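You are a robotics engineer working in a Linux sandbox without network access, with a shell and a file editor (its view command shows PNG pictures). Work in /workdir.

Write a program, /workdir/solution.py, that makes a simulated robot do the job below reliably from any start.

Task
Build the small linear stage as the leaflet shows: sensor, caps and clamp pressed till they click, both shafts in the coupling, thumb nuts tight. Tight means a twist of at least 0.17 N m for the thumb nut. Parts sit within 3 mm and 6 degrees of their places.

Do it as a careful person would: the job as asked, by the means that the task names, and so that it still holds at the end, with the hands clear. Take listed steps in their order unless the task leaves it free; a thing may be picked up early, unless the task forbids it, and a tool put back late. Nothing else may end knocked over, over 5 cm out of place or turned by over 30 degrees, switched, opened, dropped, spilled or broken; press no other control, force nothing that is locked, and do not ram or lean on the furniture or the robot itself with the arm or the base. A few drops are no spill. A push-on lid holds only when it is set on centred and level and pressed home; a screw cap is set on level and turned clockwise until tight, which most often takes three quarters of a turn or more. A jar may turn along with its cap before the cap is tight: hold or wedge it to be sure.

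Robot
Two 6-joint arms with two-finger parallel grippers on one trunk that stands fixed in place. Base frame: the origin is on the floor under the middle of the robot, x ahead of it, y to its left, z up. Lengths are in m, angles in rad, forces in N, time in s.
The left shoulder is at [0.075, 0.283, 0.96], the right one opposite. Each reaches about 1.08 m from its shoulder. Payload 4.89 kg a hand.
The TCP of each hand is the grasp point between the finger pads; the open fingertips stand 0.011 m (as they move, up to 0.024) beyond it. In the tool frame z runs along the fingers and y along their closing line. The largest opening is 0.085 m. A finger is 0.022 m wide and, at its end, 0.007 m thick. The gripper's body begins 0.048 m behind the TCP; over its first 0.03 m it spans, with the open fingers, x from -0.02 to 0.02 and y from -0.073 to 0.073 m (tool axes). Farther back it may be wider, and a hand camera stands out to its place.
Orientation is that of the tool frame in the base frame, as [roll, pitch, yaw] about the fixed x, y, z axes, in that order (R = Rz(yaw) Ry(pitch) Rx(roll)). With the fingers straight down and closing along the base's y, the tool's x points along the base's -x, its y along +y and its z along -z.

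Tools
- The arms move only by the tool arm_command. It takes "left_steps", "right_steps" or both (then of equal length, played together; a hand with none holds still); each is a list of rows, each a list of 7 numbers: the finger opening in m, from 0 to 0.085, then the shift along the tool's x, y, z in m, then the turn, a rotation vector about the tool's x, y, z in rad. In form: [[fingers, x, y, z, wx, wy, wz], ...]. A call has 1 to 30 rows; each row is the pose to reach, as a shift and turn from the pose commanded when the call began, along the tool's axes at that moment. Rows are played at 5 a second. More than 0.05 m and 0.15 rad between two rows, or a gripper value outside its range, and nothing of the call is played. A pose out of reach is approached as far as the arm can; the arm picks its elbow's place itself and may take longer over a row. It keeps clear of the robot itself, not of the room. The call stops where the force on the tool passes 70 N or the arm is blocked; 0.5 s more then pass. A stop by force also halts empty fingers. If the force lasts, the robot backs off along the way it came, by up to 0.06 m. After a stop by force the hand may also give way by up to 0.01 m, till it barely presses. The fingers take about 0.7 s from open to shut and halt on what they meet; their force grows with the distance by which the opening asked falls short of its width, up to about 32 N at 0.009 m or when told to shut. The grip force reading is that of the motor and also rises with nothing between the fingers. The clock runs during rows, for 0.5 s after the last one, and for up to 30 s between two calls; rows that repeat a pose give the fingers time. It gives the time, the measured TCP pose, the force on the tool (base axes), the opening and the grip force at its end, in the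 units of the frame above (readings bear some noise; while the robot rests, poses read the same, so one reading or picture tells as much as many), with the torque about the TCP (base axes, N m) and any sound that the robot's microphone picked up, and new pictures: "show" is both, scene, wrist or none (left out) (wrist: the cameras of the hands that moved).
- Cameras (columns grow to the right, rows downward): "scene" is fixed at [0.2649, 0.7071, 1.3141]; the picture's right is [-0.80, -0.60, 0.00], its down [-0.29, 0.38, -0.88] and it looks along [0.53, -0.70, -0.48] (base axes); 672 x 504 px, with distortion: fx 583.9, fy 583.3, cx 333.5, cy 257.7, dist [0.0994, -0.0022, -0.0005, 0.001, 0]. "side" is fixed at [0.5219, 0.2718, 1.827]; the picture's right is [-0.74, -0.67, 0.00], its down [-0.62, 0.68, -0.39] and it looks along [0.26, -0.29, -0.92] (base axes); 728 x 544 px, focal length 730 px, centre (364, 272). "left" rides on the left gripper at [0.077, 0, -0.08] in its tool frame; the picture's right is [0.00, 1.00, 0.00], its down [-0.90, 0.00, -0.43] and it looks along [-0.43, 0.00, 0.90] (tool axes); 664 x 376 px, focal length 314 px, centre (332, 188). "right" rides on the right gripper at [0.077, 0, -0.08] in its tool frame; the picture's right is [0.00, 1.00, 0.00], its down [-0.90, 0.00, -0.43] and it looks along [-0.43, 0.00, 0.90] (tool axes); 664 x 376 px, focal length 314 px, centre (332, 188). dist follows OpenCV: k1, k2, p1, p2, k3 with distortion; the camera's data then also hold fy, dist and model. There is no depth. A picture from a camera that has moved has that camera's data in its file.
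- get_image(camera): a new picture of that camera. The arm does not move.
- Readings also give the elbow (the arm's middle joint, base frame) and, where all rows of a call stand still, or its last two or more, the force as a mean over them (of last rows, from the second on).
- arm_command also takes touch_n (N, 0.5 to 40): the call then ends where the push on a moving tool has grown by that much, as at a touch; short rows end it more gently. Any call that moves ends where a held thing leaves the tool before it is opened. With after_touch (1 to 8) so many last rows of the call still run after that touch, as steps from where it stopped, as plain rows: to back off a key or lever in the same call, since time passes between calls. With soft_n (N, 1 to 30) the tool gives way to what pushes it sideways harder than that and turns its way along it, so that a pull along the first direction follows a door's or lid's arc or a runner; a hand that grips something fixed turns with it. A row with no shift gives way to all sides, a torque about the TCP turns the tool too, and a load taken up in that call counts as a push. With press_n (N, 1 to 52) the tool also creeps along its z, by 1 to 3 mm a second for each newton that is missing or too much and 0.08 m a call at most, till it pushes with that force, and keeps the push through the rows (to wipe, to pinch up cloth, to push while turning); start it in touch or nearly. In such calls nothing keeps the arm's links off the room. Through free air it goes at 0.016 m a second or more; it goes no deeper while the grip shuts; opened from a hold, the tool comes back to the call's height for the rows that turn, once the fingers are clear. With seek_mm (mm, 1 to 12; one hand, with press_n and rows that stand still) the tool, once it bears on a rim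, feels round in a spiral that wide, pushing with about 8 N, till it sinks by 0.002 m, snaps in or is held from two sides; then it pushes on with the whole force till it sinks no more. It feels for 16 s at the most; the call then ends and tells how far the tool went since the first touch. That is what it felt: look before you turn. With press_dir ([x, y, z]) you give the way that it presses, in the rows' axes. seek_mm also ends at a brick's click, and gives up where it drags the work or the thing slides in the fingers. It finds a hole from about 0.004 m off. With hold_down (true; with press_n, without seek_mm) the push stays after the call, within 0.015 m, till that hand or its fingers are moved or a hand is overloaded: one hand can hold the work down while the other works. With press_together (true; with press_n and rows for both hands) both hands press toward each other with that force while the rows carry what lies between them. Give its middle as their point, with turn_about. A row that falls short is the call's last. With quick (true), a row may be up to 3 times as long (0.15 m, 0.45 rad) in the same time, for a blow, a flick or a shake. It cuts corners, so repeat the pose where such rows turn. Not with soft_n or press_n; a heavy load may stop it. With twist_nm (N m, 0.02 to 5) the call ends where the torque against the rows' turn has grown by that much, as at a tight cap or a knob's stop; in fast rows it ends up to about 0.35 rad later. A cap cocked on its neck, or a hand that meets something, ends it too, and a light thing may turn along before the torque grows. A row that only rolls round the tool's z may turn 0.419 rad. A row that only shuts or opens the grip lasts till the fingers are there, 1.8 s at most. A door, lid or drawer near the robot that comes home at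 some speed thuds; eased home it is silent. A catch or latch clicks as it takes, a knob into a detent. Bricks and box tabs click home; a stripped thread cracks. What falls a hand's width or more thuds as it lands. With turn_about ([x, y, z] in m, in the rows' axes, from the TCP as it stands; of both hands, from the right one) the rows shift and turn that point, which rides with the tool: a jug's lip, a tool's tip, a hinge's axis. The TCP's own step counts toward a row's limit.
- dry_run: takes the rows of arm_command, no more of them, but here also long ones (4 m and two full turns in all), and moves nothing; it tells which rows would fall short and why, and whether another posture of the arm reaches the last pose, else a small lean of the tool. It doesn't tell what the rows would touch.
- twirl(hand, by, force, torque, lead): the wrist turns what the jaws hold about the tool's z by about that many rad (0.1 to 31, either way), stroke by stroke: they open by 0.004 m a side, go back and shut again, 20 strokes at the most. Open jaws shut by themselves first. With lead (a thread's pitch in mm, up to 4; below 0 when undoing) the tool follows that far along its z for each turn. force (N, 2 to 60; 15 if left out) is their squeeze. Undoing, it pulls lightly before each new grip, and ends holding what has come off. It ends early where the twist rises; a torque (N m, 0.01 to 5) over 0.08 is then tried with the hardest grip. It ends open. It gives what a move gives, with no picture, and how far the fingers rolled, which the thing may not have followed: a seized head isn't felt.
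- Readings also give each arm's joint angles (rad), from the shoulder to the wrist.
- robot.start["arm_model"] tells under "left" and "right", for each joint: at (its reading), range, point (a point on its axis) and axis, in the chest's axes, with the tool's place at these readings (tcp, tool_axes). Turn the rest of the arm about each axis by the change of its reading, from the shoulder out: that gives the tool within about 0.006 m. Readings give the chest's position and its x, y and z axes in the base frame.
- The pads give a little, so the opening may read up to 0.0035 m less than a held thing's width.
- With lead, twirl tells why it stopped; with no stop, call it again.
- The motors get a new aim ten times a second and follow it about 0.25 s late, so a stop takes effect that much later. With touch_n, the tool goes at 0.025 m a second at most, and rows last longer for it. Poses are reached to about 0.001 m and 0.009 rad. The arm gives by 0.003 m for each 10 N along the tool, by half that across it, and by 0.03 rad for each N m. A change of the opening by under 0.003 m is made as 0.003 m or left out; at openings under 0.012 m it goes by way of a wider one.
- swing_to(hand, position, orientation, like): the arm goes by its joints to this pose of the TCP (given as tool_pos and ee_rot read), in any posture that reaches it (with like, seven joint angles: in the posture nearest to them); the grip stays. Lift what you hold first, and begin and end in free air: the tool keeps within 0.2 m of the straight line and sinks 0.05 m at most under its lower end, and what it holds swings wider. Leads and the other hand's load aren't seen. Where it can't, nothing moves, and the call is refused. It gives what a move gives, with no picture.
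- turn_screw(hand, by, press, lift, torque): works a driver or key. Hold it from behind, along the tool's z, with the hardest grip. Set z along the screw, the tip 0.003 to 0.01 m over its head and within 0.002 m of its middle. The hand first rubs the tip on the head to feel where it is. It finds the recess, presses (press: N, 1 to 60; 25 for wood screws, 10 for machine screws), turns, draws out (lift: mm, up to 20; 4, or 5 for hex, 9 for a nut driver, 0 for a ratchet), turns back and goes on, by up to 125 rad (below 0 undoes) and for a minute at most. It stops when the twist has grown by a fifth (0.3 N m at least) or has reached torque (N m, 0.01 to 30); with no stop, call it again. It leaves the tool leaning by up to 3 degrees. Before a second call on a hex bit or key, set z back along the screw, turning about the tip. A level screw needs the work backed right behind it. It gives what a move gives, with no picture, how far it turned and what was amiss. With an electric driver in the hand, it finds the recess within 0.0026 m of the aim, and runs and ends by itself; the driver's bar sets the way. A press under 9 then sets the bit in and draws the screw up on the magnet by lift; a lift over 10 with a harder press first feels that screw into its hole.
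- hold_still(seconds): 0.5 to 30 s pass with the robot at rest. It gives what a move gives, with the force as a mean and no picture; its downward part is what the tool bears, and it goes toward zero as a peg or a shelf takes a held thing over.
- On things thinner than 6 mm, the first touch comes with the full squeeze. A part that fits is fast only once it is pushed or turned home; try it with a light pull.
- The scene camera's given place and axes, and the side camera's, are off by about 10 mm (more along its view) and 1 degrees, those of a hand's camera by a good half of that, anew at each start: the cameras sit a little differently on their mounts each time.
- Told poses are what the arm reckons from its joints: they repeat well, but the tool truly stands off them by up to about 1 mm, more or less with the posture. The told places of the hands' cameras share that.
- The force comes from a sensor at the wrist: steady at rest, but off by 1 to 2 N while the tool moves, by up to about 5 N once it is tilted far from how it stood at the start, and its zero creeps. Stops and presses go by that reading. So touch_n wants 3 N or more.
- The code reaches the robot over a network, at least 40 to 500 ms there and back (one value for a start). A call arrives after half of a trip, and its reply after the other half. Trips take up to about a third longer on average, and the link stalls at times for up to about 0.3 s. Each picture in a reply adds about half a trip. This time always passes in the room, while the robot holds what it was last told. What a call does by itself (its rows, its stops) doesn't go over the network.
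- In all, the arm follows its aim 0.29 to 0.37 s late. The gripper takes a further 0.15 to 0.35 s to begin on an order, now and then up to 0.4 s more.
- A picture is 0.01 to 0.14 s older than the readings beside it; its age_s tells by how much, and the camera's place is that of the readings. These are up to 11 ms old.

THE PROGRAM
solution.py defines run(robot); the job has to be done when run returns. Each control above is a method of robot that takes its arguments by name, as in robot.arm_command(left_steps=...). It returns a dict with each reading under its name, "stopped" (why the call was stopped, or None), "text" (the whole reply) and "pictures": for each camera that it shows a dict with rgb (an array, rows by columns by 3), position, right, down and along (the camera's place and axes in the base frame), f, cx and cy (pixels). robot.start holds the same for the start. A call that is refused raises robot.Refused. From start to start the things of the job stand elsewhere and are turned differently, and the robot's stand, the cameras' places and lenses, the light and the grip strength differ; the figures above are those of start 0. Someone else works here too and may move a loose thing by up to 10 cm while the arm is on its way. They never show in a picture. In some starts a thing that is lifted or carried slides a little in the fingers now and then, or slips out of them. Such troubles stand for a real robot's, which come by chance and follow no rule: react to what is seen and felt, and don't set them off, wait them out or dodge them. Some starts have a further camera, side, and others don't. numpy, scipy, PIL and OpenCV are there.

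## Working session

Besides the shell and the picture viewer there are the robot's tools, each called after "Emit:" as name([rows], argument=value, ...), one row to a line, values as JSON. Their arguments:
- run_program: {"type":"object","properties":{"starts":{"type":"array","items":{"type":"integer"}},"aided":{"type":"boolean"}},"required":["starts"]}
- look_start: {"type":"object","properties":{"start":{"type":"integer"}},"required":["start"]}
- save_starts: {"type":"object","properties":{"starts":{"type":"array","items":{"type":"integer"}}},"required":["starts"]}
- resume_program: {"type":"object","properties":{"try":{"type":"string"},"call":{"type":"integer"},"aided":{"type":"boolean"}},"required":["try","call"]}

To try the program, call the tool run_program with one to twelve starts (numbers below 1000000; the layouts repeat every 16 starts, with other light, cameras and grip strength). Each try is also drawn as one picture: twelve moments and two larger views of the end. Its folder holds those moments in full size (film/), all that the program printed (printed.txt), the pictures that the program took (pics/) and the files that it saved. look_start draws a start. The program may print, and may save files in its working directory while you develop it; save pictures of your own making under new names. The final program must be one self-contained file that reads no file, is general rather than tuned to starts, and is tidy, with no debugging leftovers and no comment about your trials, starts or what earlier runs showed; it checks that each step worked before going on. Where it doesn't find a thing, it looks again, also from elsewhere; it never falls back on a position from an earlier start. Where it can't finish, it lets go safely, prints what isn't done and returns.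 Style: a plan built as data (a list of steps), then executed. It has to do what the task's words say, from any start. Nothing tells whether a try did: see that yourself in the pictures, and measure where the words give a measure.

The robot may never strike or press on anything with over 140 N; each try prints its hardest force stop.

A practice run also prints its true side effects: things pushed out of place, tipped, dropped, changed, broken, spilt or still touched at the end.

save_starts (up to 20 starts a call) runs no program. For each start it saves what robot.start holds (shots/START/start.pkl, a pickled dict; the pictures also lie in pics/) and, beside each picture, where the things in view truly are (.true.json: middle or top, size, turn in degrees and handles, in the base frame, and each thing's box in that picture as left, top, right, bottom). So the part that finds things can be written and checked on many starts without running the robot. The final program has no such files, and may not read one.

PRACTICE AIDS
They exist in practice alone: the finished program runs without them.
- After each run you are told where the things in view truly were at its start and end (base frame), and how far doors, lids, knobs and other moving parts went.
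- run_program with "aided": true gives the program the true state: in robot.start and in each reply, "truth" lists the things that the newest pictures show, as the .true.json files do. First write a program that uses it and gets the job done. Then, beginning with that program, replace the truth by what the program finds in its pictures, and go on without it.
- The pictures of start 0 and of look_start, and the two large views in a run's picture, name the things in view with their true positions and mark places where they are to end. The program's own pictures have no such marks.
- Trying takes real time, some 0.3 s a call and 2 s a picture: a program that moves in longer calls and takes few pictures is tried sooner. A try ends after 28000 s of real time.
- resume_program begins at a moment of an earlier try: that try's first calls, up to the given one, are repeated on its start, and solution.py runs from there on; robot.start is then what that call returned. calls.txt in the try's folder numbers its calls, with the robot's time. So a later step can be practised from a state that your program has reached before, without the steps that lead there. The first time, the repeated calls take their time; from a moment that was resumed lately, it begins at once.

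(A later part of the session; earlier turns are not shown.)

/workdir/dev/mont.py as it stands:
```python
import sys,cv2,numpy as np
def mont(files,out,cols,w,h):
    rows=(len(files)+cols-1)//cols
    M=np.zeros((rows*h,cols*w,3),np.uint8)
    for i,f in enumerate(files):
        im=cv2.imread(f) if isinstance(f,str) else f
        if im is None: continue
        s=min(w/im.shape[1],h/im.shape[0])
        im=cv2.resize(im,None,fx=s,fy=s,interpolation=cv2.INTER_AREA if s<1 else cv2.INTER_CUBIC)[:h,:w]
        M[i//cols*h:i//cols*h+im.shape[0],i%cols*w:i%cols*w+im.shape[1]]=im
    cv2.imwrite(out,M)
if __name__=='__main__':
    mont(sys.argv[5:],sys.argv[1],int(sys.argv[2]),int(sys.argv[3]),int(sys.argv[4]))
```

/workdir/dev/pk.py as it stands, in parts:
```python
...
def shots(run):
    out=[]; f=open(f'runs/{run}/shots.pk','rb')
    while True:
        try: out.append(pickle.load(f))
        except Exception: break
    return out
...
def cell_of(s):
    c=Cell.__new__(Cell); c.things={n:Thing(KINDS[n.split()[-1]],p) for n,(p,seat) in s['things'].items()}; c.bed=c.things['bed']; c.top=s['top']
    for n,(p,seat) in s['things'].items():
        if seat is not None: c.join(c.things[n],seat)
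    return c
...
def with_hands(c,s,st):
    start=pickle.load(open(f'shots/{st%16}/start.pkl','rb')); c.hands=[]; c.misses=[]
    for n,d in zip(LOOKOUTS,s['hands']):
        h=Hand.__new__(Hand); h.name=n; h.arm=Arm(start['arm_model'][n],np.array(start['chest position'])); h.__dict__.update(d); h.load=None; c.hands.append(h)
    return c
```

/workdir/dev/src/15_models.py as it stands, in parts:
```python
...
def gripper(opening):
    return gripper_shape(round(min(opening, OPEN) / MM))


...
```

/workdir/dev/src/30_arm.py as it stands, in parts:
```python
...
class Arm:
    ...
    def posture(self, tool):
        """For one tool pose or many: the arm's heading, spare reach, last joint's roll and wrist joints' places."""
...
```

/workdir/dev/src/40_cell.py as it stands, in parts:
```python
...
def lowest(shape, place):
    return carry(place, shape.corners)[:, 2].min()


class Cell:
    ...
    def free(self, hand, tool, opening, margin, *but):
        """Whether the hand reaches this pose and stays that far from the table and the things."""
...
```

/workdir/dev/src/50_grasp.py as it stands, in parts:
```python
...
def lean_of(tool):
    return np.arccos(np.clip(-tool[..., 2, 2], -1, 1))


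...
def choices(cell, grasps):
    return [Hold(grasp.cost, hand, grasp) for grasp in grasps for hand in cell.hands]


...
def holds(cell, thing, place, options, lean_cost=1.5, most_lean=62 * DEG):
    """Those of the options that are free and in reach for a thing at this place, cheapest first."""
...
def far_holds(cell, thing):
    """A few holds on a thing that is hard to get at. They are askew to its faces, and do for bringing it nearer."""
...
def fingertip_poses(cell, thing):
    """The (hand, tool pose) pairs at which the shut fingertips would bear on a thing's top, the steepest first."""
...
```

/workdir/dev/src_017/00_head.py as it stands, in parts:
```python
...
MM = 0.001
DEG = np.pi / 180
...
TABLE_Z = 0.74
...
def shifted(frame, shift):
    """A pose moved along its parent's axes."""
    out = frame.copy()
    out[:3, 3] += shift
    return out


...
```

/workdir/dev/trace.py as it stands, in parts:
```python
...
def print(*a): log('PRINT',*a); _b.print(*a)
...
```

```bash
cd /workdir && cat dev/src/20_view.py dev/src/25_fit.py; cat dev/pk.py; cat dev/trace.py
```

```text
# ---------------------------------------------------------------- pictures

NEUTRAL = GREY, BLACK, STEEL
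LIKENESS = np.eye(UNSEEN + 1, dtype=np.float32)
LIKENESS[[GREY, BLACK, RED, ORANGE, GOLD], [BLACK, GREY, BLACK, WOOD, WOOD]] = 0.3, 0.3, 0.6, 0.3, 0.4
LIKENESS[[WOOD, WOOD, STEEL, STEEL, STEEL], [GOLD, BLACK, GREY, BLACK, TABLE]] = 0.5, 0.6, 1, 1, 0.5


def classify(image):
    """Each pixel's colour class."""
    hue, saturation, value = cv2.split(cv2.cvtColor(cv2.GaussianBlur(image, (0, 0), 0.8), cv2.COLOR_RGB2HSV))
    hue = (hue + 60) % 360 - 60
    vivid = (saturation > 0.36) & (saturation * value > 15)
    green = (saturation > 0.13) & (abs(hue - 145) < 45) & (value > 45)
    return np.select([vivid & (hue < 13), vivid & (hue < 27), vivid & (hue + 40 * saturation < 60),
                      vivid & (hue < 75), vivid & (hue > 190), green, value < 58],
                     [RED, ORANGE, WOOD, GOLD, BLUE, TABLE, BLACK], GREY)


class View:
    """A hand camera's picture, balanced on the table's colour, with the tool's pose when it was taken."""

    def __init__(self, hand, picture, tool, opening):
        self.hand, self.tool, self.opening = hand, tool, opening
        self.focal = picture["f"]
        self.centre = np.array([picture["cx"], picture["cy"]]) - 0.5
        self.size = np.array(picture["rgb"].shape[1::-1])
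        image = picture["rgb"].astype(np.float32)
        self.image = image * np.float32(COLOURS[TABLE] / self.table_colour(image))
        self.classes = classify(self.image)

    def table_colour(self, image):
        """The commonest greenish colour, which the hand remembers for pictures that show little of the table."""
        patches = cv2.resize(image, None, fx=1 / 8, fy=1 / 8, interpolation=cv2.INTER_AREA).reshape(-1, 3) + 0.1
        tints = patches[:, ::2] / patches[:, 1:2]
        if self.hand.table_colour is None:
            table = (tints.mean(1) < 0.9) & (tints.max(1) < 0.98) & (patches[:, 1] > 45)
        else:
            table = np.abs(tints - self.hand.table_colour[::2] / self.hand.table_colour[1]).max(1) < 0.05
        if table.mean() > 0.03:
            self.hand.table_colour = np.median(patches[table], 0)
        return COLOURS[TABLE] if self.hand.table_colour is None else self.hand.table_colour

    @property
    def camera(self):
        return self.tool @ self.hand.mount

    def pixels(self, points):
        """Where points of the camera's frame lie in the picture."""
        return points[..., :2] / np.maximum(points[..., 2:], 1e-3) * self.focal + self.centre

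    def inside(self, pixels, margin=0):
        return np.all((pixels >= margin) & (pixels <= self.size - 1 - margin), axis=-1)

    def render(self, bodies, pixels):
        """The depth and colour that these (shape, pose) pairs would show at the pixels."""
        rays = np.c_[(pixels - self.centre) / self.focal, np.ones(len(pixels))]
        depth, colour = np.full(len(rays), np.inf), np.full(len(rays), TABLE)
        for shape, place in bodies:
            camera = inverse(place) @ self.camera
            reach, tint, _ = shape.cast(camera[:3, 3], rays @ camera[:3, :3].T)
            colour = np.where(reach < depth, tint, colour)
            depth = np.minimum(reach, depth)
        return depth, colour

    @property
    def fingers(self):
        return gripper(self.opening), self.tool

    @cached_property
    def open_classes(self):
        """The colour classes, with the fingers and the picture's rim marked as unseen."""
        grid = np.stack(np.meshgrid(*[np.arange(2, size, 4) for size in self.size]), -1)
        hidden = np.isfinite(self.render([self.fingers], grid.reshape(-1, 2))[0]).reshape(grid.shape[:2])
        hidden = cv2.resize(cv2.dilate(np.uint8(hidden), None), self.size, interpolation=cv2.INTER_NEAREST)
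        return np.pad(np.where(hidden, UNSEEN, self.classes)[1:-1, 1:-1], 1, constant_values=UNSEEN).astype(np.uint8)

    def classes_at(self, places, offsets=np.zeros((1, 3))):
        """The colour class seen at each of the places plus each of the offsets, both in the base's axes."""
        lens = np.array([[self.focal, 0, self.centre[0] + 0.5], [0, self.focal, self.centre[1] + 0.5], [0, 0, 1]])
        matrix = lens @ self.camera[:3, :3].T
        x, y, z = np.float32(matrix @ (places - self.camera[:3, 3]).T)[:, :, None] + np.float32(matrix @ offsets.T)[:, None]
        column, row = (np.clip(value / np.maximum(z, 1e-3), 0, size - 1).astype(np.int32)
                       for value, size in zip((x, y), self.size))
        return self.open_classes[row, column]


def sample(image, pixels):
    """The image's values at a table of pixel places."""
    return cv2.remap(image, pixels.astype(np.float32), None, cv2.INTER_LINEAR, borderMode=cv2.BORDER_REPLICATE)


def find_edges(view, pixels, normals, left, right, reach):
    """How far along each normal the step from one colour to the other lies, and how plain it is (0 to 1)."""
    steps = np.arange(-reach - 1.5, reach + 1.6, 0.5)
    lines = pixels[:, None] + steps[:, None] * normals[:, None]
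    along = (normals[:, ::-1] * [1, -1])[:, None]
    profile = sum(sample(view.image, lines + k * along) for k in (-1, 0, 1)) / 3
    slope = (profile[:, 4:] - profile[:, :-4] + 2 * (profile[:, 3:-1] - profile[:, 1:-3])) / 4
    tinted = ~(np.isin(left, NEUTRAL) & np.isin(right, NEUTRAL))
    shiny = np.maximum(left, right) == STEEL
    slope = np.where((shiny & tinted)[:, None, None], 2.5 * (slope - slope.mean(2, keepdims=True)), slope)
    wanted = COLOURS[right] - COLOURS[left]
    wanted = unit(wanted - 0.9 * tinted[:, None] * wanted.mean(1, keepdims=True))
    strength = np.linalg.norm(slope, axis=2)
    either_way = (left == right) | shiny & ~tinted
    agreement = np.maximum(np.einsum("nsc,nc->ns", slope, wanted), 0.3 * strength * either_way[:, None])
    places = steps[3:-3]
    peak = (strength[:, 1:-1] >= strength[:, :-2]) & (strength[:, 1:-1] > strength[:, 2:])
    merit = peak * np.maximum(agreement[:, 1:-1], 0)
    best = (merit * np.exp(-0.7 * (places / reach) ** 2)).argmax(1)
    rows = np.arange(len(best))
    before, top, after = (strength[rows, best + k] for k in range(3))
    offsets = places[best] + 0.25 * np.clip((after - before) / np.maximum(2 * top - before - after, 1e-6), -1, 1)
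    return offsets, np.clip((merit[rows, best] - 1.5) / 6, 0, 1)


# ---------------------------------------------------------------- fitting shapes to pictures

ON_TABLE = np.array([0.02, 0.02, 0.0004, 0.002, 0.002, 0.5])
ANY_WAY = np.repeat([0.01, 0.3], 3)
VOXEL = 2.5 * MM


class Outline:
    """The edges of a shape that a view shows, given the other bodies that may hide them."""

    def __init__(self, view, shape, place, others):
        self.view = view
        self.points, self.runs, self.left, self.right = shape.outline((inverse(place) @ view.camera)[:3, 3], view.focal, 3)
        points, pixels, normals = self.project(place)
        shown = view.inside(pixels, 4) & (points[:, 2] > 0.03)
        for colours, side in ((self.left, -2), (self.right, 2)):
            depth, behind = view.render(others, pixels + side * normals)
            shown &= depth > points[:, 2] - 3 * MM
            np.copyto(colours, behind, where=colours == TABLE)
        self.share = shown.mean() if len(shown) else 0.0
        self.points, self.runs, self.left, self.right = (a[shown] for a in (self.points, self.runs, self.left, self.right))

    def project(self, place):
        seen = inverse(self.view.camera) @ place
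        points = carry(seen, self.points)
        pixels = self.view.pixels(points)
        along = unit(self.view.pixels(carry(seen, self.points + 0.1 * MM * self.runs)) - pixels)
        return points, pixels, along[:, ::-1] * [-1, 1]

    def measure(self, place, reach):
        """How the points' pixels change with the shape's pose and with the camera's, their errors and weights."""
        points, pixels, normals = self.project(place)
        errors, weights = find_edges(self.view, pixels, normals, self.left, self.right, reach)
        slope = np.c_[normals, -np.sum(normals * points[:, :2], 1) / points[:, 2]] * self.view.focal / points[:, 2:]
        based = slope @ self.view.camera[:3, :3].T
        by_place = np.c_[based, np.cross(self.points @ place[:3, :3].T, based)]
        return by_place, -np.c_[slope, np.cross(points, slope)], errors, weights

    def sharpness(self, place):
        """How plainly each point's edge shows (0 to 1), and how plainly it is expected to."""
        *_, errors, weights = self.measure(place, 3)
        return np.minimum(2 * weights, 1) * np.exp(-errors ** 2 / 2), np.where(self.left != self.right, 1, 0.2)


def robust_step(slopes, errors, weights, stiffness, strain, reach):
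    """The change that best explains the errors, heedless of outliers, against a spring that is already strained."""
    change = np.zeros(len(strain))
    for scale in np.array([1, 0.6, 0.4, 0.3]) * reach:
        weighted = slopes.T * (weights / (1 + ((errors - slopes @ change) / scale) ** 2))
        change = np.linalg.solve(weighted @ slopes + stiffness, weighted @ errors - stiffness @ strain)
    return change


def outlines(views, shape, place, others):
    found = (Outline(view, shape, place, [view.fingers, *others]) for view in views)
    return [outline for outline in found if len(outline.points) > 5]


def fit(shape, place, views, others, spread=ON_TABLE, axes=np.eye(3), reach=6):
    """The pose near this one that fits the views best. spread is its doubt along and about the axes."""
    axes = np.kron(np.eye(2), axes)
    stiffness, strain = axes / spread ** 2 @ axes.T, np.zeros(6)
    for reaches in ((reach, reach, (reach + 2) // 2), (3, 2, 2)):
        edges = outlines(views, shape, place, others)
        for span in reaches if edges else ():
            slopes, _, errors, weights = map(np.concatenate, zip(*[edge.measure(place, span) for edge in edges]))
            change = robust_step(slopes, errors, weights, stiffness, strain, span)
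            place, strain = nudged(place, change), strain + change
    return place


def judge(shape, place, views, others, enough=0.25):
    """How well the views bear out the shape at this pose, from 0 to 1; less if they do not show enough of it."""
    scores, shares = [], []
    for edge in outlines(views, shape, place, others):
        view, pixels = edge.view, edge.project(place)[1]
        sharp, expected = edge.sharpness(place)
        step = int(np.sqrt(np.prod(np.ptp(pixels, axis=0)) / 1500)) + 1
        spans = [np.arange(int(low), int(high) + 1, step) for low, high in zip(pixels.min(0), pixels.max(0))]
        grid = np.stack(np.meshgrid(*spans), -1).reshape(-1, 2)
        depth, colour = view.render([(shape, place)], grid)
        shown = depth < view.render([view.fingers, *others], grid)[0]
        alike = LIKENESS[colour, view.classes[grid[:, 1], grid[:, 0]]][shown].sum() / max(shown.sum(), 1)
        scores.append(np.average(sharp, weights=expected) * alike)
        shares.append(edge.share)
    return np.dot(scores, shares) / max(sum(shares), enough)


def edges_borne_out(shape, place, views, others):
    """About how many more of the shape's edge points the views bear out than not."""
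    found = (edge.sharpness(place) for edge in outlines(views, shape, place, others))
    return sum((sharp - 0.4) @ expected for sharp, expected in found)


def probes(shape, rest):
    """Points in and round a resting shape, about its origin, with the colours that they show from above."""
    random = np.random.default_rng(0)
    corners = shape.corners @ rest[:3, :3].T
    margin = 3 * MM + 0.3 * min(np.ptp(corners[:, 2]), 0.04)
    places = random.uniform(corners.min(0) - 2 * margin, corners.max(0) + 2 * margin, (6000, 3))
    places[:, 2] = corners[:, 2].min() + min(np.ptp(corners[:, 2]) / 2, 0.012)
    (top, colour, _), (bottom, _, _) = (shape.cast(eye @ rest[:3, :3], (places - eye) @ rest[:3, :3]) for eye in (9 * Z, -9 * Z))
    inner = np.flatnonzero(np.isfinite(top + bottom))
    outer = np.flatnonzero(np.isinf(top) & (abs(shape.distance(places @ rest[:3, :3]) / margin - 1) < 0.3))[:48]
    rim = inner[np.linalg.norm(places[outer, None] - places[inner[:400]], axis=2).argmin(1)]
    top, bottom = (eye + reach[inner] * (places[inner, 2] - eye) for eye, reach in ((9, top), (-9, bottom)))
    places[inner, 2] = top + (bottom - top) * random.random(len(inner)) ** 2
    order = np.c_[inner[-len(outer):], rim, outer].ravel()
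    return places[order], colour[order]


def candidates(kind, rest, views, region, others, count):
    """The resting poses within a region (low and high corner) whose colours match the views best."""
    points, colours = probes(kind.shape, rest)
    step = np.clip((kind.shape.high - kind.shape.low).min() / 10, 2.5 * MM, 12 * MM)
    places = np.stack(np.meshgrid(*map(np.arange, *region, (step, step)), rest[2, 3]), -1).reshape(-1, 3)
    middle = points[colours != TABLE].mean(0, keepdims=True) * Z
    seen = np.array([view.classes_at(places, middle)[:, 0] for view in views])
    distances = np.linalg.norm(points[:, :2], axis=1) + (colours == TABLE)
    central = colours[distances < max(np.sort(distances)[6], 9 * MM)]
    likely = np.isin(seen, central).any(0) & ~(seen == TABLE).any(0)
    places, seen = places[likely], seen[:, likely]
    for view, classes in zip(views, seen):
        ahead = carry(inverse(view.camera), places + middle)
        classes[view.render(others, view.pixels(ahead))[0] < ahead[:, 2]] = UNSEEN
    worth = np.where(colours[:, None] == TABLE, 0.4 * ~np.isin(np.arange(UNSEEN + 1), colours), 0) + LIKENESS[colours]
    worth[:, UNSEEN] = 0

    def scores(chosen, turned):
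        total, weight = np.zeros(len(chosen)), np.full(len(chosen), 0.1 * len(turned))
        for view, classes in zip(views, seen):
            shown = classes[chosen] != UNSEEN
            found = view.classes_at(places[chosen[shown]], turned)
            total[shown] += worth[np.arange(len(turned)), found].sum(1)
            weight[shown] += (found != UNSEEN).sum(1)
        return total / weight

    repeats = sum(np.allclose(rest[2, :3] @ symmetry[:3, :3], rest[2, :3]) for symmetry in kind.symmetries)
    found = []
    for yaw in np.arange(0, 2 * np.pi / repeats, min(2 * step / kind.shape.radius, 15 * DEG)):
        turned, chosen = carry(pose(turn=yaw * Z), points), np.arange(len(places))
        for used, kept in ((12, 500), (48, 60), (len(points), 30)):
            score = scores(chosen, turned[:used])
            best = np.argsort(-score)[:kept]
            chosen, score = chosen[best], score[best]
        found += [(value, index, yaw) for value, index in zip(score, chosen) if value > 0.45]
    distinct = []
    for _, index, yaw in sorted(found, reverse=True):
        place = pose(places[index] * (1, 1, 0), yaw * Z) @ rest
        near = [other for other in distinct if gap(place, other)[0] < 0.01 + 0.2 * kind.shape.radius]
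        if len(near) < 4 and all(kind.gap(place, other)[1] > 25 * DEG for other in near):
< truncated lines 269-294 >
...0, view.size[1], 2))
        depth, known = map(np.array, zip(*[view.render(others, row + 0.5) for row in rows]))
        column, row = (np.clip(view.pixels(ahead) + 0.5, 0, view.size - 1) // 2).astype(int).T
        shown = (seen != UNSEEN) & (depth[row, column] > ahead[:, 2])
        total += shown * (LIKENESS[colours][:, seen] * (2 - LIKENESS[known[row, column], seen]) - 1)
    return total


def fallen_candidates(shape, views, region, others):
    """Poses of any tilt and height within a region, found by climbing toward the shape's colours; best first."""
    random = np.random.default_rng(0)
    points, colours = shape.skin(random, 120)
    colours, layers = np.unique(colours, return_inverse=True)
    low, high = np.r_[region[0], TABLE_Z - VOXEL], np.r_[region[1], TABLE_Z + 0.13]
    grid = np.stack(np.meshgrid(*map(np.arange, low, high, [VOXEL] * 3), indexing="ij"), -1).astype(np.float32)
    worth = evidence(colours, grid.reshape(-1, 3), views, others).reshape(-1, *grid.shape[:3])
    worth[..., 0] = -len(views)
    worth = gaussian_filter(worth, (0, 0.7, 0.7, 0.7))

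    def scores(places, turns, used):
        spots = (places[:, None] + np.einsum("nij,pj->npi", turns.as_matrix(), points[:used]) - low) / VOXEL + 0.5
        sights = sum(abs(turns.apply(unit(view.camera[:3, 3] - places), inverse=True)) for view in views)
        area = sights @ (1 / (shape.high - shape.low))
        return area * worth[(layers[:used, None], *np.clip(spots, 0, np.array(grid.shape[:3]) - 1).astype(int).T)].mean(0)

    chance = np.maximum(worth.reshape(len(colours), -1), 0).astype(float) ** 4 + 1e-12
    anchors = [random.choice(np.flatnonzero(layers == layer), 30000) for layer in range(len(colours))]
    seeds = [random.choice(len(odds), 30000, p=odds / odds.sum()) for odds in chance]
    turns = Rotation.random(30000 * len(colours), random)
    places = grid.reshape(-1, 3)[np.ravel(seeds)] - turns.apply(points[np.ravel(anchors)])
    best = np.argsort(-scores(places, turns, 40))[:200]
    for size in np.geomspace(7 * MM, 0.7 * MM, 40):
        copies = np.repeat(best, 12)
        change = random.normal(0, size, (len(copies), 6)) * (np.arange(len(copies)) % 12 / 11)[:, None]
        places = places[copies] + change[:, :3]
        turns = turns[copies] * Rotation.from_rotvec(change[:, 3:] / np.sqrt(points.var(0).sum() - points.var(0)))
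        score = scores(places, turns, len(points)).reshape(-1, 12)
        best = (12 * np.arange(len(score)) + score.argmax(1))[np.argsort(-score.max(1))]
    return [pose(places[index], turns[index].as_rotvec()) for index in best]


def detect_fallen(kind, views, region, others):
    """The (score, pose) pairs at which views from several sides may show a thing that lies on or against others."""
    def score(place):
        inside = any(touches((kind.shape, place), other, -4.5 * MM) for other in others)
        return judge(kind.shape, place, views, others) * (0.5 if inside else 1)

    def refine(places, count, reach):
        distinct = []
        for place in places:
            if len(distinct) < count and all(np.greater(kind.gap(place, other), (4 * MM, 12 * DEG)).any() for other in distinct):
                distinct.append(place)
        fitted = [fit(kind.shape, place, views, others, ANY_WAY, reach=reach) for place in distinct]
        return sorted(fitted, key=lambda place: -score(place))

    best = refine(refine(fallen_candidates(kind.shape, views, region, others), 30, 8), 8, 6)
    middle = np.mean(np.percentile(kind.shape.cloud, (10, 90), axis=0), 0)
    flips = [best[0] @ pose(middle, turn) @ pose(-middle) for turn in Rotation.create_group("O").as_rotvec()]
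    return [(score(place), place) for place in refine(refine(best[:3] + flips, 30, 6), 3, 4)]


def best_way_round(kind, place, views, others):
    """The (score, pose) that fits best among this pose and its quarter turns about the vertical."""
    ways = []
    for way in (nudged(place, np.r_[0, 0, 0, quarter * QUARTER * Z]) for quarter in range(4)):
        if all(kind.gap(way, other)[1] > 20 * DEG for other in ways):
            ways.append(way)
    fitted = [fit(kind.shape, way, views, others) for way in ways]
    return max(((judge(kind.shape, way, views, others), way) for way in fitted), key=first_of)


def table_top(views):
    """The low and the high corner of the table as the views show it."""
    grid = np.stack(np.meshgrid(np.arange(0.3, 1.5, 0.01), np.arange(-1.1, 1.1, 0.01), TABLE_Z), -1)[:, :, 0]
    green = np.any([view.classes_at(grid.reshape(-1, 3)) == TABLE for view in views], 0).reshape(grid.shape[:2])
    _, patches, sizes, _ = cv2.connectedComponentsWithStats(cv2.morphologyEx(np.uint8(green), cv2.MORPH_OPEN, None))
    top = grid[patches == 1 + sizes[1:, cv2.CC_STAT_AREA].argmax()]
    return top[:, :2].min(0), top[:, :2].max(0)


# ---------------------------------------------------------------- the hand cameras' true places

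def find_pads(hand, views):
    """Shifts the camera's mount to where the open pads' edges show in all of the views."""
    greys = [cv2.GaussianBlur(np.log(view.image.mean(2) + 20), (0, 0), 1.5) for view in views]
    slopes = [np.dstack(np.gradient(grey)[::-1]) for grey in greys]
    points, _, normals = Outline(views[0], PADS, views[0].tool, []).project(views[0].tool)
    points, normals = points[::3], np.float32(normals[::3])
    shifts = np.array(list(product(range(-15, 16), range(-15, 16), range(-28, 29, 2)))) * MM
    pixels = views[0].pixels(points - shifts[:, None])
    score = sum(np.minimum(abs(np.einsum("spc,pc->sp", sample(slope, pixels), normals)), 0.08).sum(1) for slope in slopes)
    hand.mount = hand.mount @ pose(shifts[score.argmax()])


def calibrate(hand, views, things):
    """Fits the camera's mount, and the things' poses with it, to the open pads and the things in the views."""
    spread = np.r_[[0.02] * 3, [0.01] * 3, np.tile(ON_TABLE, len(things))]
    strain = np.zeros(len(spread))
    for reaches in ((5, 4, 3), (3, 2, 2)):
        edges = [(None, Outline(view, PADS, view.tool, [])) for view in views]
        for index, thing in enumerate(things):
            others = [other.body for other in things if other is not thing]
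            edges += [(index, edge) for edge in outlines(views, *thing.body, others)]
        for reach in reaches:
            rows = []
            for index, edge in edges:
                place = edge.view.tool if index is None else things[index].place
                by_place, by_mount, errors, weights = edge.measure(place, reach)
                slopes = np.zeros((len(errors), len(things) + 1, 6))
                slopes[:, 0] = by_mount
                if index is not None:
                    slopes[:, index + 1] = by_place
                rows.append((slopes.reshape(len(errors), -1), errors, weights / (len(views) if index is None else 1)))
            change = robust_step(*map(np.concatenate, zip(*rows)), np.diag(spread ** -2), strain, reach)
            strain += change
            hand.mount = hand.mount @ pose(change[:3], change[3:6])
            for thing, part in zip(things, change[6:].reshape(-1, 6)):
                thing.place = nudged(thing.place, part)


import pickle
exec(open('dev/data.py').read())
def shots(run):
    out=[]; f=open(f'runs/{run}/shots.pk','rb')
    while True:
        try: out.append(pickle.load(f))
        except Exception: break
    return out
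def view_of(s):
    h=FH(s['hand']); h.mount=s['mount']; h.table_colour=s['colour']
    p=dict(s['pic']); p['rgb']=cv2.imdecode(p['rgb'],1)
    return View(h,p,s['tool'],s['opening'])
def bodies_of(s,*but):
    c=cell_of(s); return c.bodies(*[c.things[n] for n in but])
def cell_of(s):
    c=Cell.__new__(Cell); c.things={n:Thing(KINDS[n.split()[-1]],p) for n,(p,seat) in s['things'].items()}; c.bed=c.things['bed']; c.top=s['top']
    for n,(p,seat) in s['things'].items():
        if seat is not None: c.join(c.things[n],seat)
    return c
if __name__=='__main__' and len(sys.argv)>2:
    ims=[]; shots=lru_cache(shots)
    raw='raw' in sys.argv
    for i in sys.argv[2:]:
        if i=='raw': continue
        s=shots(sys.argv[1]+(i.split(':')[0] if ':' in i else ''))[int(i.split(':')[-1])]; v=view_of(s); ims.append(draw(v,[] if raw else bodies_of(s),2))
        cv2.putText(ims[-1],f"{i} {s['tag']} call {s['call']}",(10,30),0,1,(0,255,255),2)
    c=1 if len(ims)==1 else 2
    mont(ims,'dev/m1.png',c,1328 if c==1 else 800,752 if c==1 else 453)
def with_hands(c,s,st):
    start=pickle.load(open(f'shots/{st%16}/start.pkl','rb')); c.hands=[]; c.misses=[]
    for n,d in zip(LOOKOUTS,s['hands']):
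        h=Hand.__new__(Hand); h.name=n; h.arm=Arm(start['arm_model'][n],np.array(start['chest position'])); h.__dict__.update(d); h.load=None; c.hands.append(h)
    return c

# ======================= DEV TRACE
import builtins as _b, pickle as _pk, re as _re, time as _t, traceback as _tb, sys as _sys
_log=open('log.txt','w'); _shots=open('shots.pk','wb')
def log(*a): _b.print(*a,file=_log,flush=True)
def print(*a): log('PRINT',*a); _b.print(*a)
np.set_printoptions(suppress=True,linewidth=220,precision=1)
_TK={'stage bed':'bed','small carriage':'carriage','lead screw':'screw','stepper motor':'motor','shaft coupling':'coupling','stage plate':'plate','limit sensor':'sensor','bearing cap':'cap','motor clamp':'clamp','thumb nut':'nut','parts rest':'rest','leaflet':'leaflet'}
def _tp(t):
    n=t['name']; T=pose(t['centre'],t['yaw']*DEG*Z)
    return T@pose({'stage bed':(0,0,-.038),'small carriage':(0,0,-.0265),'lead screw':(.003,0,0),'stepper motor':(-.008,0,0),'parts rest':(0,0,-.008),'leaflet':(0,0,-.133)}.get(n,(0,0,0)))
def _p(T): return 'None' if T is None else f'{T[:3,3]*1000}{turn_of(T)/DEG}'
class _W:
    t=0; cell=None; truth=None; n=0; pic=0
    def __init__(s,r): s.r=r; s.start=r.start; s.Refused=r.Refused
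    def __getattr__(s,n):
        def f(**k):
            o=getattr(s.r,n)(**k); _W.n+=1; _W.o=o; _W.t=o.get('time_s') or _W.t
            if o.get('truth'): _W.truth=o['truth']
            opt={a:b for a,b in k.items() if 'steps' not in a}
            if n!='get_image' and (opt or o['stopped'] or o.get('heard')):
                h=k.get('hand') or ('left' if 'left_steps' in k else 'right')
                ex={a:o[a] for a in o if not _re.match(r'(left|right|chest|time_s|truth|text|stopped|pictures)',a)}
                st=o['stopped'] and _re.sub(r'\((left|right) hand\): the force on the tool changed.*','touch',o['stopped'])
                if st or ex or opt.get('touch_n') not in (6,7): log('      #',_W.n,h[0],opt,'F',o[h+'_wrist_force'],'M',o[h+'_moment'],'w',o[h+'_grip_width'],st,ex or '')
            return o
        return f
def _tr(thing):
    c=[t for t in _W.truth or [] if _TK[t['name']]==thing.kind.name]
    if not c or thing.place is None: return ''
    t=min(c,key=lambda t:gap(_tp(t),thing.place)[0]); b=[_tp(t) for t in _W.truth if t['name']=='stage bed']
    return f" | true err {(thing.place[:3,3]-_tp(t)[:3,3])*1000} tilt {t['tilt']}"+(f" on bed {carry(inverse(b[0]),_tp(t)[:3,3])*1000}" if b and thing.kind.name!='bed' else '')
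def _wrap(owner,name,after=None,before=None):
    g=globals(); f=getattr(owner,name) if owner else g.get(name)
    if f is None: return
    def w(*a,**k):
        if before: before(*a,**k)
        r=f(*a,**k)
        if after: after(r,*a,**k)
        return r
    setattr(owner,name,w) if owner else g.__setitem__(name,w)
def _look(v,h):
    p=dict(_W.o['pictures'][h.name]); p['rgb']=cv2.imencode('.png',p['rgb'])[1]; c=_W.cell
    _pk.dump(dict(hand=h.name,pic=p,tool=v.tool,opening=v.opening,truth=_W.o.get('truth'),mount=h.mount,colour=h.table_colour,call=_W.n,tag=_sys._getframe(2).f_code.co_name,
        things=c and {n:(h.tool@h.held if t is h.load else t.place,t.seat) for n,t in c.things.items()},load=c and [n for n,t in c.things.items() if t is h.load],top=c and c.top,hands=c and [{k:getattr(x,k) for k in ('mount','table_colour','grip','taken','held','aim','tool','opening')} for x in c.hands]),_shots); _shots.flush(); v.n=_W.pic; _W.pic+=1
_J=[0]
def _rel(T): return _p(inverse(_W.cell.bed.place)@T)
_wrap(Hand,'look',_look)
_wrap(None,'judge',lambda r,*a,**k:_J.__setitem__(0,round(float(r),2)))
_wrap(Cell,'survey',lambda r,c:log('survey',*[_p(inverse(pose((.077,0,-.08),-np.arcsin(.431)*Y)@pose(turn=QUARTER*Z))@h.mount) for h in c.hands],'missing',[n for n,t in c.things.items() if t.place is None],'bed',_p(c.bed.place)),lambda c:setattr(_W,'cell',c))
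_wrap(Cell,'spot',lambda r,c,t,v,within=2:len(v)<7 and log('   spot',t.kind.name,r,_p(t.place),'pics',[x.n for x in v],_tr(t)))
_wrap(Cell,'inspect',lambda r,c,t,*a:log('   inspect',t.kind.name,r,_p(t.place),'pic',_W.pic-1,_tr(t)))
_wrap(None,"drag_clear",lambda r,c,t:log("   DRAGGED",_p(t.place)),lambda c,t:log("   DRAG",t.kind.name,_p(t.place)))
_wrap(None,"withdraw",None,lambda h,s:abs(s[:2]).max()>.005 and log("   withdraw",s*1000))
_wrap(None,"plan_grasp",lambda r,*a:r[0] and log('   grasp',r[0].hand.name,'w',r[0].grasp.width,'cost',round(r[0].grasp.cost,2),'lean',round(lean_of(r[0].tool)/DEG),'roll',round(r[0].hand.arm.posture(r[0].tool)[2]/DEG),'spare',round(r[0].hand.arm.posture(r[0].tool)[1]*1000),'stop',r[1] is not None and f'{r[1][:3,3]*1000} {round(lean_of(r[1])/DEG)}'))
_wrap(None,'draw_bed_nearer',lambda r,c,s:log('   DRAWN bed',_p(c.bed.place)),lambda c,s:log('   DRAW bed',_p(c.bed.place)))
_wrap(None,'held_in_place',lambda r,c,h,s:log('   held_in_place',r,_rel(h.load.place),'spare',round(h.arm.posture(h.tool)[1]*1000)))
_H=[0]
_wrap(None,'measure_load',lambda r,c,h,v:log('   load pic',v.n,'score',_J[0],'d',(h.held[:3,3]-h.taken[:3,3])*1000,turn_of(h.held@inverse(h.taken))/DEG,'w',h.opening,_tr(h.load)))
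_wrap(None,'measure_bed',lambda r,c,v:log('   bed',r,_J[0],'d',_p(inverse(_H[0])@c.bed.place),_tr(c.bed)),lambda c,v:_H.__setitem__(0,c.bed.place))
_wrap(Hand,'push',lambda r,h,*a,**k:h.load and (r or a[1]!=7) and log('      at',_rel(h.load.place)))
def _onbed():
    b=[_tp(t) for t in _W.truth or [] if t['name']=='stage bed']
    if not b: return ''
    o=[(_TK[t['name']],carry(inverse(b[0]),_tp(t)[:3,3])*1000) for t in _W.truth]
    return ' '.join(f'{n}{p}' for n,p in o if n in('carriage','screw','coupling','motor','plate','nut') and abs(p[1])<40 and abs(p[0])<171)
_wrap(None,'measure_seat',lambda r,c,t,v:log('   SEATED',t.kind.name,r,_J[0],t.seat[:3,3]*1000,'pic',v.n,'|',_onbed()))
_wrap(Hand,'twirl',lambda r,h,**k:log('      twirled to',_rel(h.tool),'roll',round(h.arm.posture(h.tool)[2]/DEG)))
_wrap(None,'see_through',None,lambda c,s,*a:log('STEP',s.action.__name__,s.part,'call',_W.n,'t',_W.t,'cpu',round(_t.process_time())))
_wrap(Trouble,'__init__',lambda r,s,m:log('TROUBLE',m[:150],'score',_J[0],'pic',_W.pic-1,'call',_W.n))
_run=run
def run(robot):
    try: _run(_W(robot))
    except Exception: log(_tb.format_exc()); _b.print('EXC',_tb.format_exc().splitlines()[-1])
    log('END cpu',round(_t.process_time()),'calls',_W.n,'pics',_W.pic)
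```

```bash
cd /workdir && grep -n -E "STEP|TROUBLE|grasp|inspect|DRAG" runs/019_start100/log.txt | cut -c1-210 | sed -n 1,60p
```

```text
2:STEP click_in sensor call 18 t 34.5 cpu 51
3:   inspect sensor True [ 728.2 -214.2  755.6][-0.   0.  79.7] pic 9  | true err [-0.8  0.8  0.6] tilt 0 on bed [154.  -89.4  15. ]
4:   grasp right w 0.014 cost 0.0 lean 0 roll -16 spare 227 stop False
31:STEP set_on carriage call 49 t 128.3 cpu 56
32:   inspect carriage True [ 661.  -486.2  739.7][  0.2  -0.1 116.7] pic 15  | true err [-0.   0.8 -0.8] tilt 0 on bed [ 423.4 -166.9    0.5]
33:   grasp right w 0.05 cost 0.0 lean 0 roll 46 spare 324 stop False
45:STEP set_on screw call 67 t 167.9 cpu 61
46:   inspect screw True [676.7  26.4 750.6][  -0.    -0.  -112.6] pic 21  | true err [ 0.8 -0.8 -0.4] tilt 0 on bed [ -90.  -134.1   11. ]
47:   grasp right w 0.01 cost 0.0 lean 0 roll 40 spare 130 stop False
59:STEP click_in first cap call 87 t 224.9 cpu 68
61:   inspect cap True [1092.9 -404.5  746.9][-0.  -0.  89.9] pic 29  | true err [-0.1  1.5 -1.1] tilt 0 on bed [357.6 267.7   8. ]
62:   DRAG cap [1092.9 -404.5  746.9][-0.  -0.  89.9]
63:TROUBLE no hand gets at the cap score 0.05 pic 29 call 93
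64:   inspect bed True [812.7 -57.  738.8][ -0.1  -0.2 -88. ] pic 30  | true err [-0.3  1.  -1.2] tilt 0
66:   inspect cap True [1093.2 -404.3  746.6][-0.  -0.  89.8] pic 33  | true err [ 0.2  1.7 -1.4] tilt 0 on bed [357.6 267.7   8. ]
67:   DRAG cap [1093.2 -404.3  746.6][-0.  -0.  89.8]
68:TROUBLE no hand gets at the cap score 0.07 pic 33 call 101
69:   inspect bed True [812.8 -56.7 738.8][ -0.2  -0.3 -88.1] pic 34  | true err [-0.2  1.3 -1.2] tilt 0
71:   inspect cap True [1093.1 -404.1  746.9][-0.  -0.  89.9] pic 37  | true err [ 0.1  1.9 -1.1] tilt 0 on bed [357.6 267.7   8. ]
72:   DRAG cap [1093.1 -404.1  746.9][-0.  -0.  89.9]
73:TROUBLE no hand gets at the cap score 0.06 pic 37 call 109
74:   inspect bed True [812.9 -56.8 738.6][ -0.2  -0.2 -88.1] pic 38  | true err [-0.1  1.2 -1.4] tilt 0
76:   inspect cap True [1093.  -404.5  747. ][ 0.  -0.  89.9] pic 41  | true err [-0.   1.5 -1. ] tilt 0 on bed [357.6 267.7   8. ]
77:   DRAG cap [1093.  -404.5  747. ][ 0.  -0.  89.9]
78:TROUBLE no hand gets at the cap score 0.07 pic 41 call 117
79:   inspect bed True [812.4 -56.7 738.7][ -0.2  -0.2 -88.1] pic 42  | true err [-0.6  1.3 -1.3] tilt 0
81:   inspect cap True [1092.4 -404.4  747.3][ 0. -0. 90.] pic 45  | true err [-0.6  1.6 -0.7] tilt 0 on bed [357.6 267.7   8. ]
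82:   grasp right w 0.016 cost 2.77 lean 45 roll -146 spare 30 stop [ 818.2 -327.3  763.2] 45
91:   inspect cap True [ 808.9 -342.5  747.7][ -0.   -0.  149.8] pic 50  | true err [-0.1  0.5 -0.3] tilt 0 on bed [284.7 -13.9   8. ]
92:   grasp right w 0.016 cost 0.0 lean 0 roll 64 spare 175 stop False
125:STEP click_in second cap call 180 t 463.2 cpu 103
126:   inspect cap True [ 937.5 -234.6  747.8][ 0.  -0.1 64.7] pic 58  | true err [-0.5  1.4 -0.2] tilt 0 on bed [182.3 118.7   8. ]
127:   grasp right w 0.016 cost 0.0 lean 0 roll -29 spare 29 stop False
138:STEP slide_on coupling call 198 t 502.0 cpu 105
139:   inspect coupling True [939.6 219.6 756.5][ 0.  -0.  86.3] pic 62  | true err [-0.4 -0.4 -0.5] tilt 90 on bed [-273.4  136.6   17. ]
140:   grasp left w 0.021 cost 0.0 lean 0 roll -89 spare 23 stop False
153:STEP slide_on motor call 218 t 550.6 cpu 110
154:   inspect motor True [726.3 205.5 760.7][ -0.   -0.  175.8] pic 68  | true err [ 1.3  0.  -0.3] tilt 0 on bed [-266.4  -78.8   21. ]
155:   grasp left w 0.042 cost 0.0 lean 0 roll 3 spare 208 stop False
170:STEP true_up coupling call 238 t 599.5 cpu 114
177:STEP true_up motor call 250 t 629.3 cpu 116
180:STEP click_in clamp call 252 t 632.9 cpu 116
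181:   inspect clamp True [940.8  62.9 747.3][ 0.  -0.  54.9] pic 78  | true err [ 0.8 -0.1 -0.7] tilt 0 on bed [-116.5  131.1    8. ]
182:   grasp left w 0.016 cost 0.0 lean 15 roll -22 spare 40 stop False
193:STEP true_up carriage call 270 t 673.6 cpu 119
196:STEP set_on plate call 273 t 683.7 cpu 120
197:   inspect plate True [925.6 315.6 760.4][ 0.   0.1 87. ] pic 83  | true err [ 0.6 -0.4 -0.6] tilt 0 on bed [-369.9  125.    21. ]
198:   grasp left w 0.058 cost 0.0 lean 0 roll 85 spare 53 stop [690.    0.  760.8] 0
202:   inspect plate True [690.9  -0.4 744.9][  -0.    -0.  -179.9] pic 86  | true err [ 0.9 -0.4 -0.1] tilt 0 on bed [ -62.3 -120.9    5. ]
203:   grasp right w 0.058 cost 0.0 lean 0 roll -23 spare 170 stop False
205:TROUBLE the plate slipped out of the fingers score 0.94 pic 87 call 298
207:   inspect bed True [812.7 -56.7 739.4][ -0.1  -0.1 -88. ] pic 88  | true err [-0.3  1.3 -0.6] tilt 0
208:   inspect plate True [695.5 -18.2 743.9][  0.1  -0.  168. ] pic 89  | true err [-0.5  0.8 -1.1] tilt 0 on bed [ -43.1 -115.6    5. ]
209:   grasp right w 0.058 cost 0.0 lean 0 roll -34 spare 176 stop False
221:STEP start_thread first nut call 318 t 797.0 cpu 131
222:   inspect nut True [ 684.8 -189.8  749.2][ 0.  -0.  14.8] pic 95  | true err [-1.2  1.2  0.2] tilt 0 on bed [ 128.5 -131.6    9. ]
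223:   grasp right w 0.022 cost 0.0 lean 0 roll 6 spare 263 stop False
235:STEP tighten first nut call 337 t 843.2 cpu 133
244:STEP true_up plate call 345 t 1010.6 cpu 134
247:STEP start_thread second nut call 347 t 1016.9 cpu 135
```

```bash
cd /workdir && cat dev/data.py | head -40; cat dev/kin.py
```

```text
import pickle,glob,sys,time
for f in sorted(glob.glob('dev/src/*.py')): exec(compile(open(f).read(),f,'exec'))
np.set_printoptions(suppress=True,linewidth=220,precision=2)
sys.path.insert(0,'dev')
from mont import mont
CAMERA_LEAN=np.arcsin(.431)
class FH:
    def __init__(s,n):
        s.name=n; s.table_colour=None; s.told_mount=pose((0.077, 0, -0.08), -CAMERA_LEAN * Y) @ pose(turn=90 * DEG * Z); s.mount=s.told_mount.copy()
def load(st):
    d=pickle.load(open(glob.glob(f'runs/00[45]_start{st}/shots.pkl')[0],'rb'))
    H={n:FH(n) for n in('left','right')}; V=[]
    for s in d['shots']:
        p=dict(s['pic']); p['rgb']=cv2.imdecode(p['rgb'],1)
        v=View(H[s['hand']],p,s['tool'],s['opening']); v.tag=s['tag']; v.truth=s['truth']; V.append(v)
    return H,V,d['T']
def true_pose(t):
    n=t['name']; T=pose(t['centre'],t['yaw']*DEG*Z)
    off={'stage bed':(0,0,-.038),'small carriage':(0,0,-.027),'lead screw':(.003,0,0),'stepper motor':(-.008,0,0),'parts rest':(0,0,-.008),'leaflet':(0,0,-.133)}.get(n,(0,0,0))
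    if n=='shaft coupling': T=T@pose((0,0,-.0005),82*DEG*Z)
    return T@pose(off)
TSHAPE={'stage bed':BED,'small carriage':CARRIAGE,'lead screw':SCREW,'stepper motor':MOTOR,'shaft coupling':COUPLING,'stage plate':PLATE,'limit sensor':SENSOR,'bearing cap':CAP,'motor clamp':CLAMP,'thumb nut':NUT}
def draw(v,items,sc=2):
    im=cv2.resize((255*(v.image[:,:,::-1].clip(0,255)/255)**.7).astype(np.uint8),None,fx=sc,fy=sc,interpolation=cv2.INTER_CUBIC)
    for S,T in items:
        M=inverse(v.camera)@T; P=S.outline(inverse(M)[:3,3],v.focal,3)[0]
        for p in v.pixels(carry(M,P)): cv2.circle(im,tuple(np.round((p+.5)*sc-.5).clip(-99,9999).astype(int)),1,(255,0,255),-1)
    return im
TK={'stage bed':'bed','small carriage':'carriage','lead screw':'screw','stepper motor':'motor','shaft coupling':'coupling','stage plate':'plate','limit sensor':'sensor','bearing cap':'cap','motor clamp':'clamp','thumb nut':'nut','parts rest':'rest','leaflet':'leaflet'}
# kinematic dry run of the whole plan with perfect sight: kin.py FIRST LAST [jitter_m]
import sys,json,glob,collections; A=sys.argv[1:]; sys.argv=['x']
exec(open('dev/data.py').read())
def layout(st):
    d=pickle.load(open(glob.glob(f'runs/00[45]_start{16+st%16}/shots.pkl')[0],'rb')); out=[]
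    for f in glob.glob(f'shots/{st%16}/pics/*.true.json'):
        j=json.load(open(f)); 
        for t in (j if isinstance(j,list) else j['things']):
            if t['name'] in TK and not any(o['name']==t['name'] and np.linalg.norm(np.subtract(o['centre'],t['centre']))<.01 for o in out): out.append(t)
    for s in d['shots']:
        for t in s['truth']:
            n=sum(o['name']==t['name'] for o in out)
            if t['name'] in TK and n<(2 if TK[t['name']] in('cap','nut') else 1) and not any(o['name']==t['name'] and np.linalg.norm(np.subtract(o['centre'],t['centre']))<.01 for o in out): out.append(t)
    return out
class Fake:
    Refused=KeyError
    def __init__(s,st): s.start=pickle.load(open(f'shots/{st%16}/start.pkl','rb')); s.arm_command=s.twirl=None
class V: pass
def look(h): v=V(); h.mount=FH('').mount; v.hand=h; return v
STAT=collections.Counter()
def play(h,poses,**o):
    for p in poses:
        if h.arm.posture(p)[1]<0.004: STAT['beyond reach']+=1
    STAT['rows']+=len(poses); h.aim=h.tool=poses[-1]
    if o and h.load: h.aim=h.tool=poses[-1]
    h.opening=h.grip or h.expect
    if h.load: h.load.place=h.tool@h.held
    if h.load: h.load.sound='snap'
    return False
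Hand.look=look; Hand.play=play
def twirl(h,**k): h.stopped='the twist at the wrist rose to the torque asked for'; h.grip=h.opening=.032; h.aim=h.tool=shifted(h.tool,-.0055*Z); return 0
Hand.twirl=twirl
fit=lambda s,p,*a,**k:p; judge=lambda *a,**k:.9; best_way_round=lambda k,p,*a:(.9,p); Cell.review=lambda *a:None
edges_borne_out=lambda *a:0; measure_load=lambda *a:None; holds_fast=lambda h:True
def lower(h,place,f):
    up=.006*(h.load.kind.name=='nut' and place[2,3]>.8)
    h.play([shifted(h.aim,(place[2,3]+up-h.load.place[2,3])*Z)]); return up
_th=take_hold
def take_hold(c,t,hold):
    _,h,g,tool=hold; h.expect=g.width; LOG.append(f"{t.kind.name[:4]}{h.name[0].upper()}{round(lean_of(tool)/DEG)}{'' if g.fits else '*'}"+(f"[askew {g.cost/5/DEG:.0f} cant {np.arcsin(tool[2,1])/DEG:.0f}]" if g.slack else '')); _th(c,t,hold)
def make(st,jit):
    c=Cell(Fake(st),[s.part for s in PLAN]); L=layout(st); rng=np.random.default_rng(st)
    for n,t in c.things.items():
        o=next(o for o in L if TK[o['name']]==t.kind.name); L.remove(o); p=true_pose(o)
        t.place=shifted(p,(t.kind.resting(floor=t.kind.floor)[2,3]-p[2,3])*Z)
    x0=min(0.6,min(t.place[0,3] for t in c.things.values())-.04); y0=c.bed.place[1,3]
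    c.top=np.array([x0,y0-.6]),np.array([x0+.6,y0+.6])
    if jit and st>=16:
        for n,t in c.things.items():
            if n in('leaflet','rest') or rng.random()<(.6 if n in('bed','plate','coupling') else .2): continue
            for _ in range(30):
                a=rng.uniform(0,7); p=nudged(t.place,np.r_[rng.uniform(.3,1)*jit*np.array([np.cos(a),np.sin(a),0]),0,0,rng.uniform(-.3,.3) if n=='bed' else rng.uniform(-3,3)])
                p[2,3]=t.kind.resting()[2,3]; P=carry(p,t.kind.shape.corners)
                if P[:,0].min()>x0 and p[0,3]<1.1 and not any(touches((t.kind.shape,p),b,.012) for b in c.bodies(t)): t.place=p; break
    return c
if A:
  for st in range(int(A[0]),int(A[1])):
    c=make(st,float(A[2]) if len(A)>2 else 0); LOG=[]; t0=time.process_time(); STAT.clear()
    try:
        for h in c.hands: c.look_round(h)
    except Trouble as e: LOG.append(f'!!survey {e}')
    for s in PLAN:
        try: s.action(c,s)
        except Trouble as e:
            t=c.things[s.part]
            LOG.append(f'\n   !!{s.action.__name__} {s.part} {None if t.place is None else (t.place[:3,3]*1000).round()}: {e}\n   ')
            for h in c.hands: h.load=None; h.aim=h.tool=h.home; h.grip=h.opening=OPEN
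            c.join(t,s.seat)
    bad=any('!!' in l for l in LOG) or STAT['beyond reach']
    if bad or len(A)<4: print(st,(c.bed.place[:2,3]*1000).round(),round(turn_of(c.bed.place)[2]/DEG),' '.join(l for l in LOG if len(A)<4 or '!!' in l),dict(STAT),round(time.process_time()-t0),'s',flush=True)
```

```bash
cd /workdir && cat > dev/t1.py <<'E'
import sys; sys.argv=['x']
exec(open('dev/pk.py').read())
S=shots('019_start100'); s=S[30]; c=with_hands(cell_of(s),s,100)
t=c.things['first cap']; print(t.place[:3,3]*1000, c.top)
for dz in (0,1,-1):
    t.place=shifted(S[30]['things']['first cap'][0],dz*MM*Z)
    print(dz,len(list(holds(c,t,t.place,choices(c,t.kind.grasps)))),len(list(islice(far_holds(c,t),50))))
t.place=S[30]['things']['first cap'][0]
n=0
for hand,tool in fingertip_poses(c,t):
    if hand.name=='right':
        h,sp,roll,w=hand.arm.posture(tool)
        if sp>0: print(round(lean_of(tool)/DEG),round(sp*1000),round(roll/DEG),round((lowest(gripper(0),tool)-TABLE_Z)*1000,1),round(w[:,2].min()-TABLE_Z,3),c.free(hand,tool,0,MM,t))
E
OMP_NUM_THREADS=1 python3 dev/t1.py; cat dev/src/15_models.py | sed -n 60,103p
```

```text
[1092.93 -404.49  746.87] (array([ 0.6, -0.7]), array([1.21, 0.5 ]))
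0 0 0
1 0 2
-1 0 0
30 5 7 14.7 0.199 False
LEAFLET = Shape(Prism(GREY, 0, [(-96, 0), (-86, 0), (47, 261), (39, 265)], *both(210)),
                box(GREY, both(210), both(96), (0, 3)))

OPEN = 0.085


def tip(opening):
    """How far the fingertips stand beyond the TCP at this opening."""
    return np.sqrt(0.0566 ** 2 - (opening / 2 - 0.0064) ** 2) - 0.0326


def pad_prisms(width):
    """The two finger pads in the tool's frame, this many mm apart."""
    end, inner = tip(width * MM) / MM, width / 2 + 0.3
    corner = [(end - 5 + 5 * np.sin(angle), 6 + 5 * np.cos(angle)) for angle in np.arange(4) * 30 * DEG]
    outline = [(end - 37.5, -11), *[(z, -x) for z, x in corner], *corner[::-1], (end - 37.5, 11)]
    return [Prism(colour, 1, outline, *sorted((s * (inner + low), s * (inner + high))))
            for s in SIDES for colour, low, high in ((BLACK, 0, 1.5), (GREY, 1.5, 6.65))]


@lru_cache(maxsize=None)
def gripper_shape(width):
    """The gripper with its camera and wrist in the tool's frame, open by this many mm."""
    end, inner = tip(width * MM) / MM, width / 2
    prisms = pad_prisms(width) + [box(BLACK, both(32), both(38), (-100, -62)), rod(BLACK, 2, (0, 0), 44, (-270, -90)),
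                                  box(BLACK, (35, 108), both(26), (-125, -68))]
    links = ((8, [(inner + 6, end - 18), (inner + 6, end - 50), (inner + 20, end - 40), (inner + 13, end - 19)]),
             (14, [(inner + 1, end - 37), (inner + 1, end - 52), (inner + 31, end - 57), (inner + 30, end - 46),
                   (inner + 16, end - 36)]),
             (14, [(inner + 18, end - 52), (20, -90), (66, -92), (68, -68), (inner + 30, end - 48)]),
             (19.5, [(inner + 1, end - 41), (6, -77), (17, -83), (inner + 13, end - 47), (inner + 9, end - 39)]))
    for s, (half, outline) in product(SIDES, links):
        hull = cv2.convexHull(np.float32(outline) * np.float32([s, 1]))[:, 0]
        prisms.append(Prism(BLACK, 0, hull, *both(half)))
    return Shape(*prisms)


def gripper(opening):
    return gripper_shape(round(min(opening, OPEN) / MM))


PADS = Shape(*pad_prisms(OPEN / MM))
```

```bash
cd /workdir && cat >> dev/t1.py <<'E'
print('--')
for hand,tool in fingertip_poses(c,t):
    if hand.name=='right':
        h,sp,roll,w=hand.arm.posture(tool)
        if sp>-.03: print(round(lean_of(tool)/DEG),tool[:3,2],tool[:3,3]*1000,round(sp*1000),round(roll/DEG),round((lowest(gripper(0),tool)-TABLE_Z)*1000,1),round(w[:,2].min()-TABLE_Z,3),c.free(hand,tool,0,MM,t))
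a=c.hands[0].arm; print(a.__dict__)
E
OMP_NUM_THREADS=1 python3 dev/t1.py
```

```text
[1092.93 -404.49  746.87] (array([ 0.6, -0.7]), array([1.21, 0.5 ]))
0 0 0
1 0 2
-1 0 0
30 5 7 14.7 0.199 False
--
30 [ 0.5   0.   -0.87] [1088.8  -404.49  778.86] 5 7 14.7 0.199 False
30 [ 0.43  0.25 -0.87] [1089.36 -406.55  778.86] -7 37 14.7 0.209 False
30 [ 0.43 -0.25 -0.87] [1089.36 -402.43  778.86] -13 -23 14.7 0.203 False
{'base': array([ 0.06, -0.42,  0.96]), 'upper': np.float64(0.42501378873521034), 'fore': np.float64(0.39199539717495424), 'hand': np.float64(0.2420568914909778), 'wrist': np.float64(0.10001782264349651), 'aside': np.float64(0.13395561999999997)}
```

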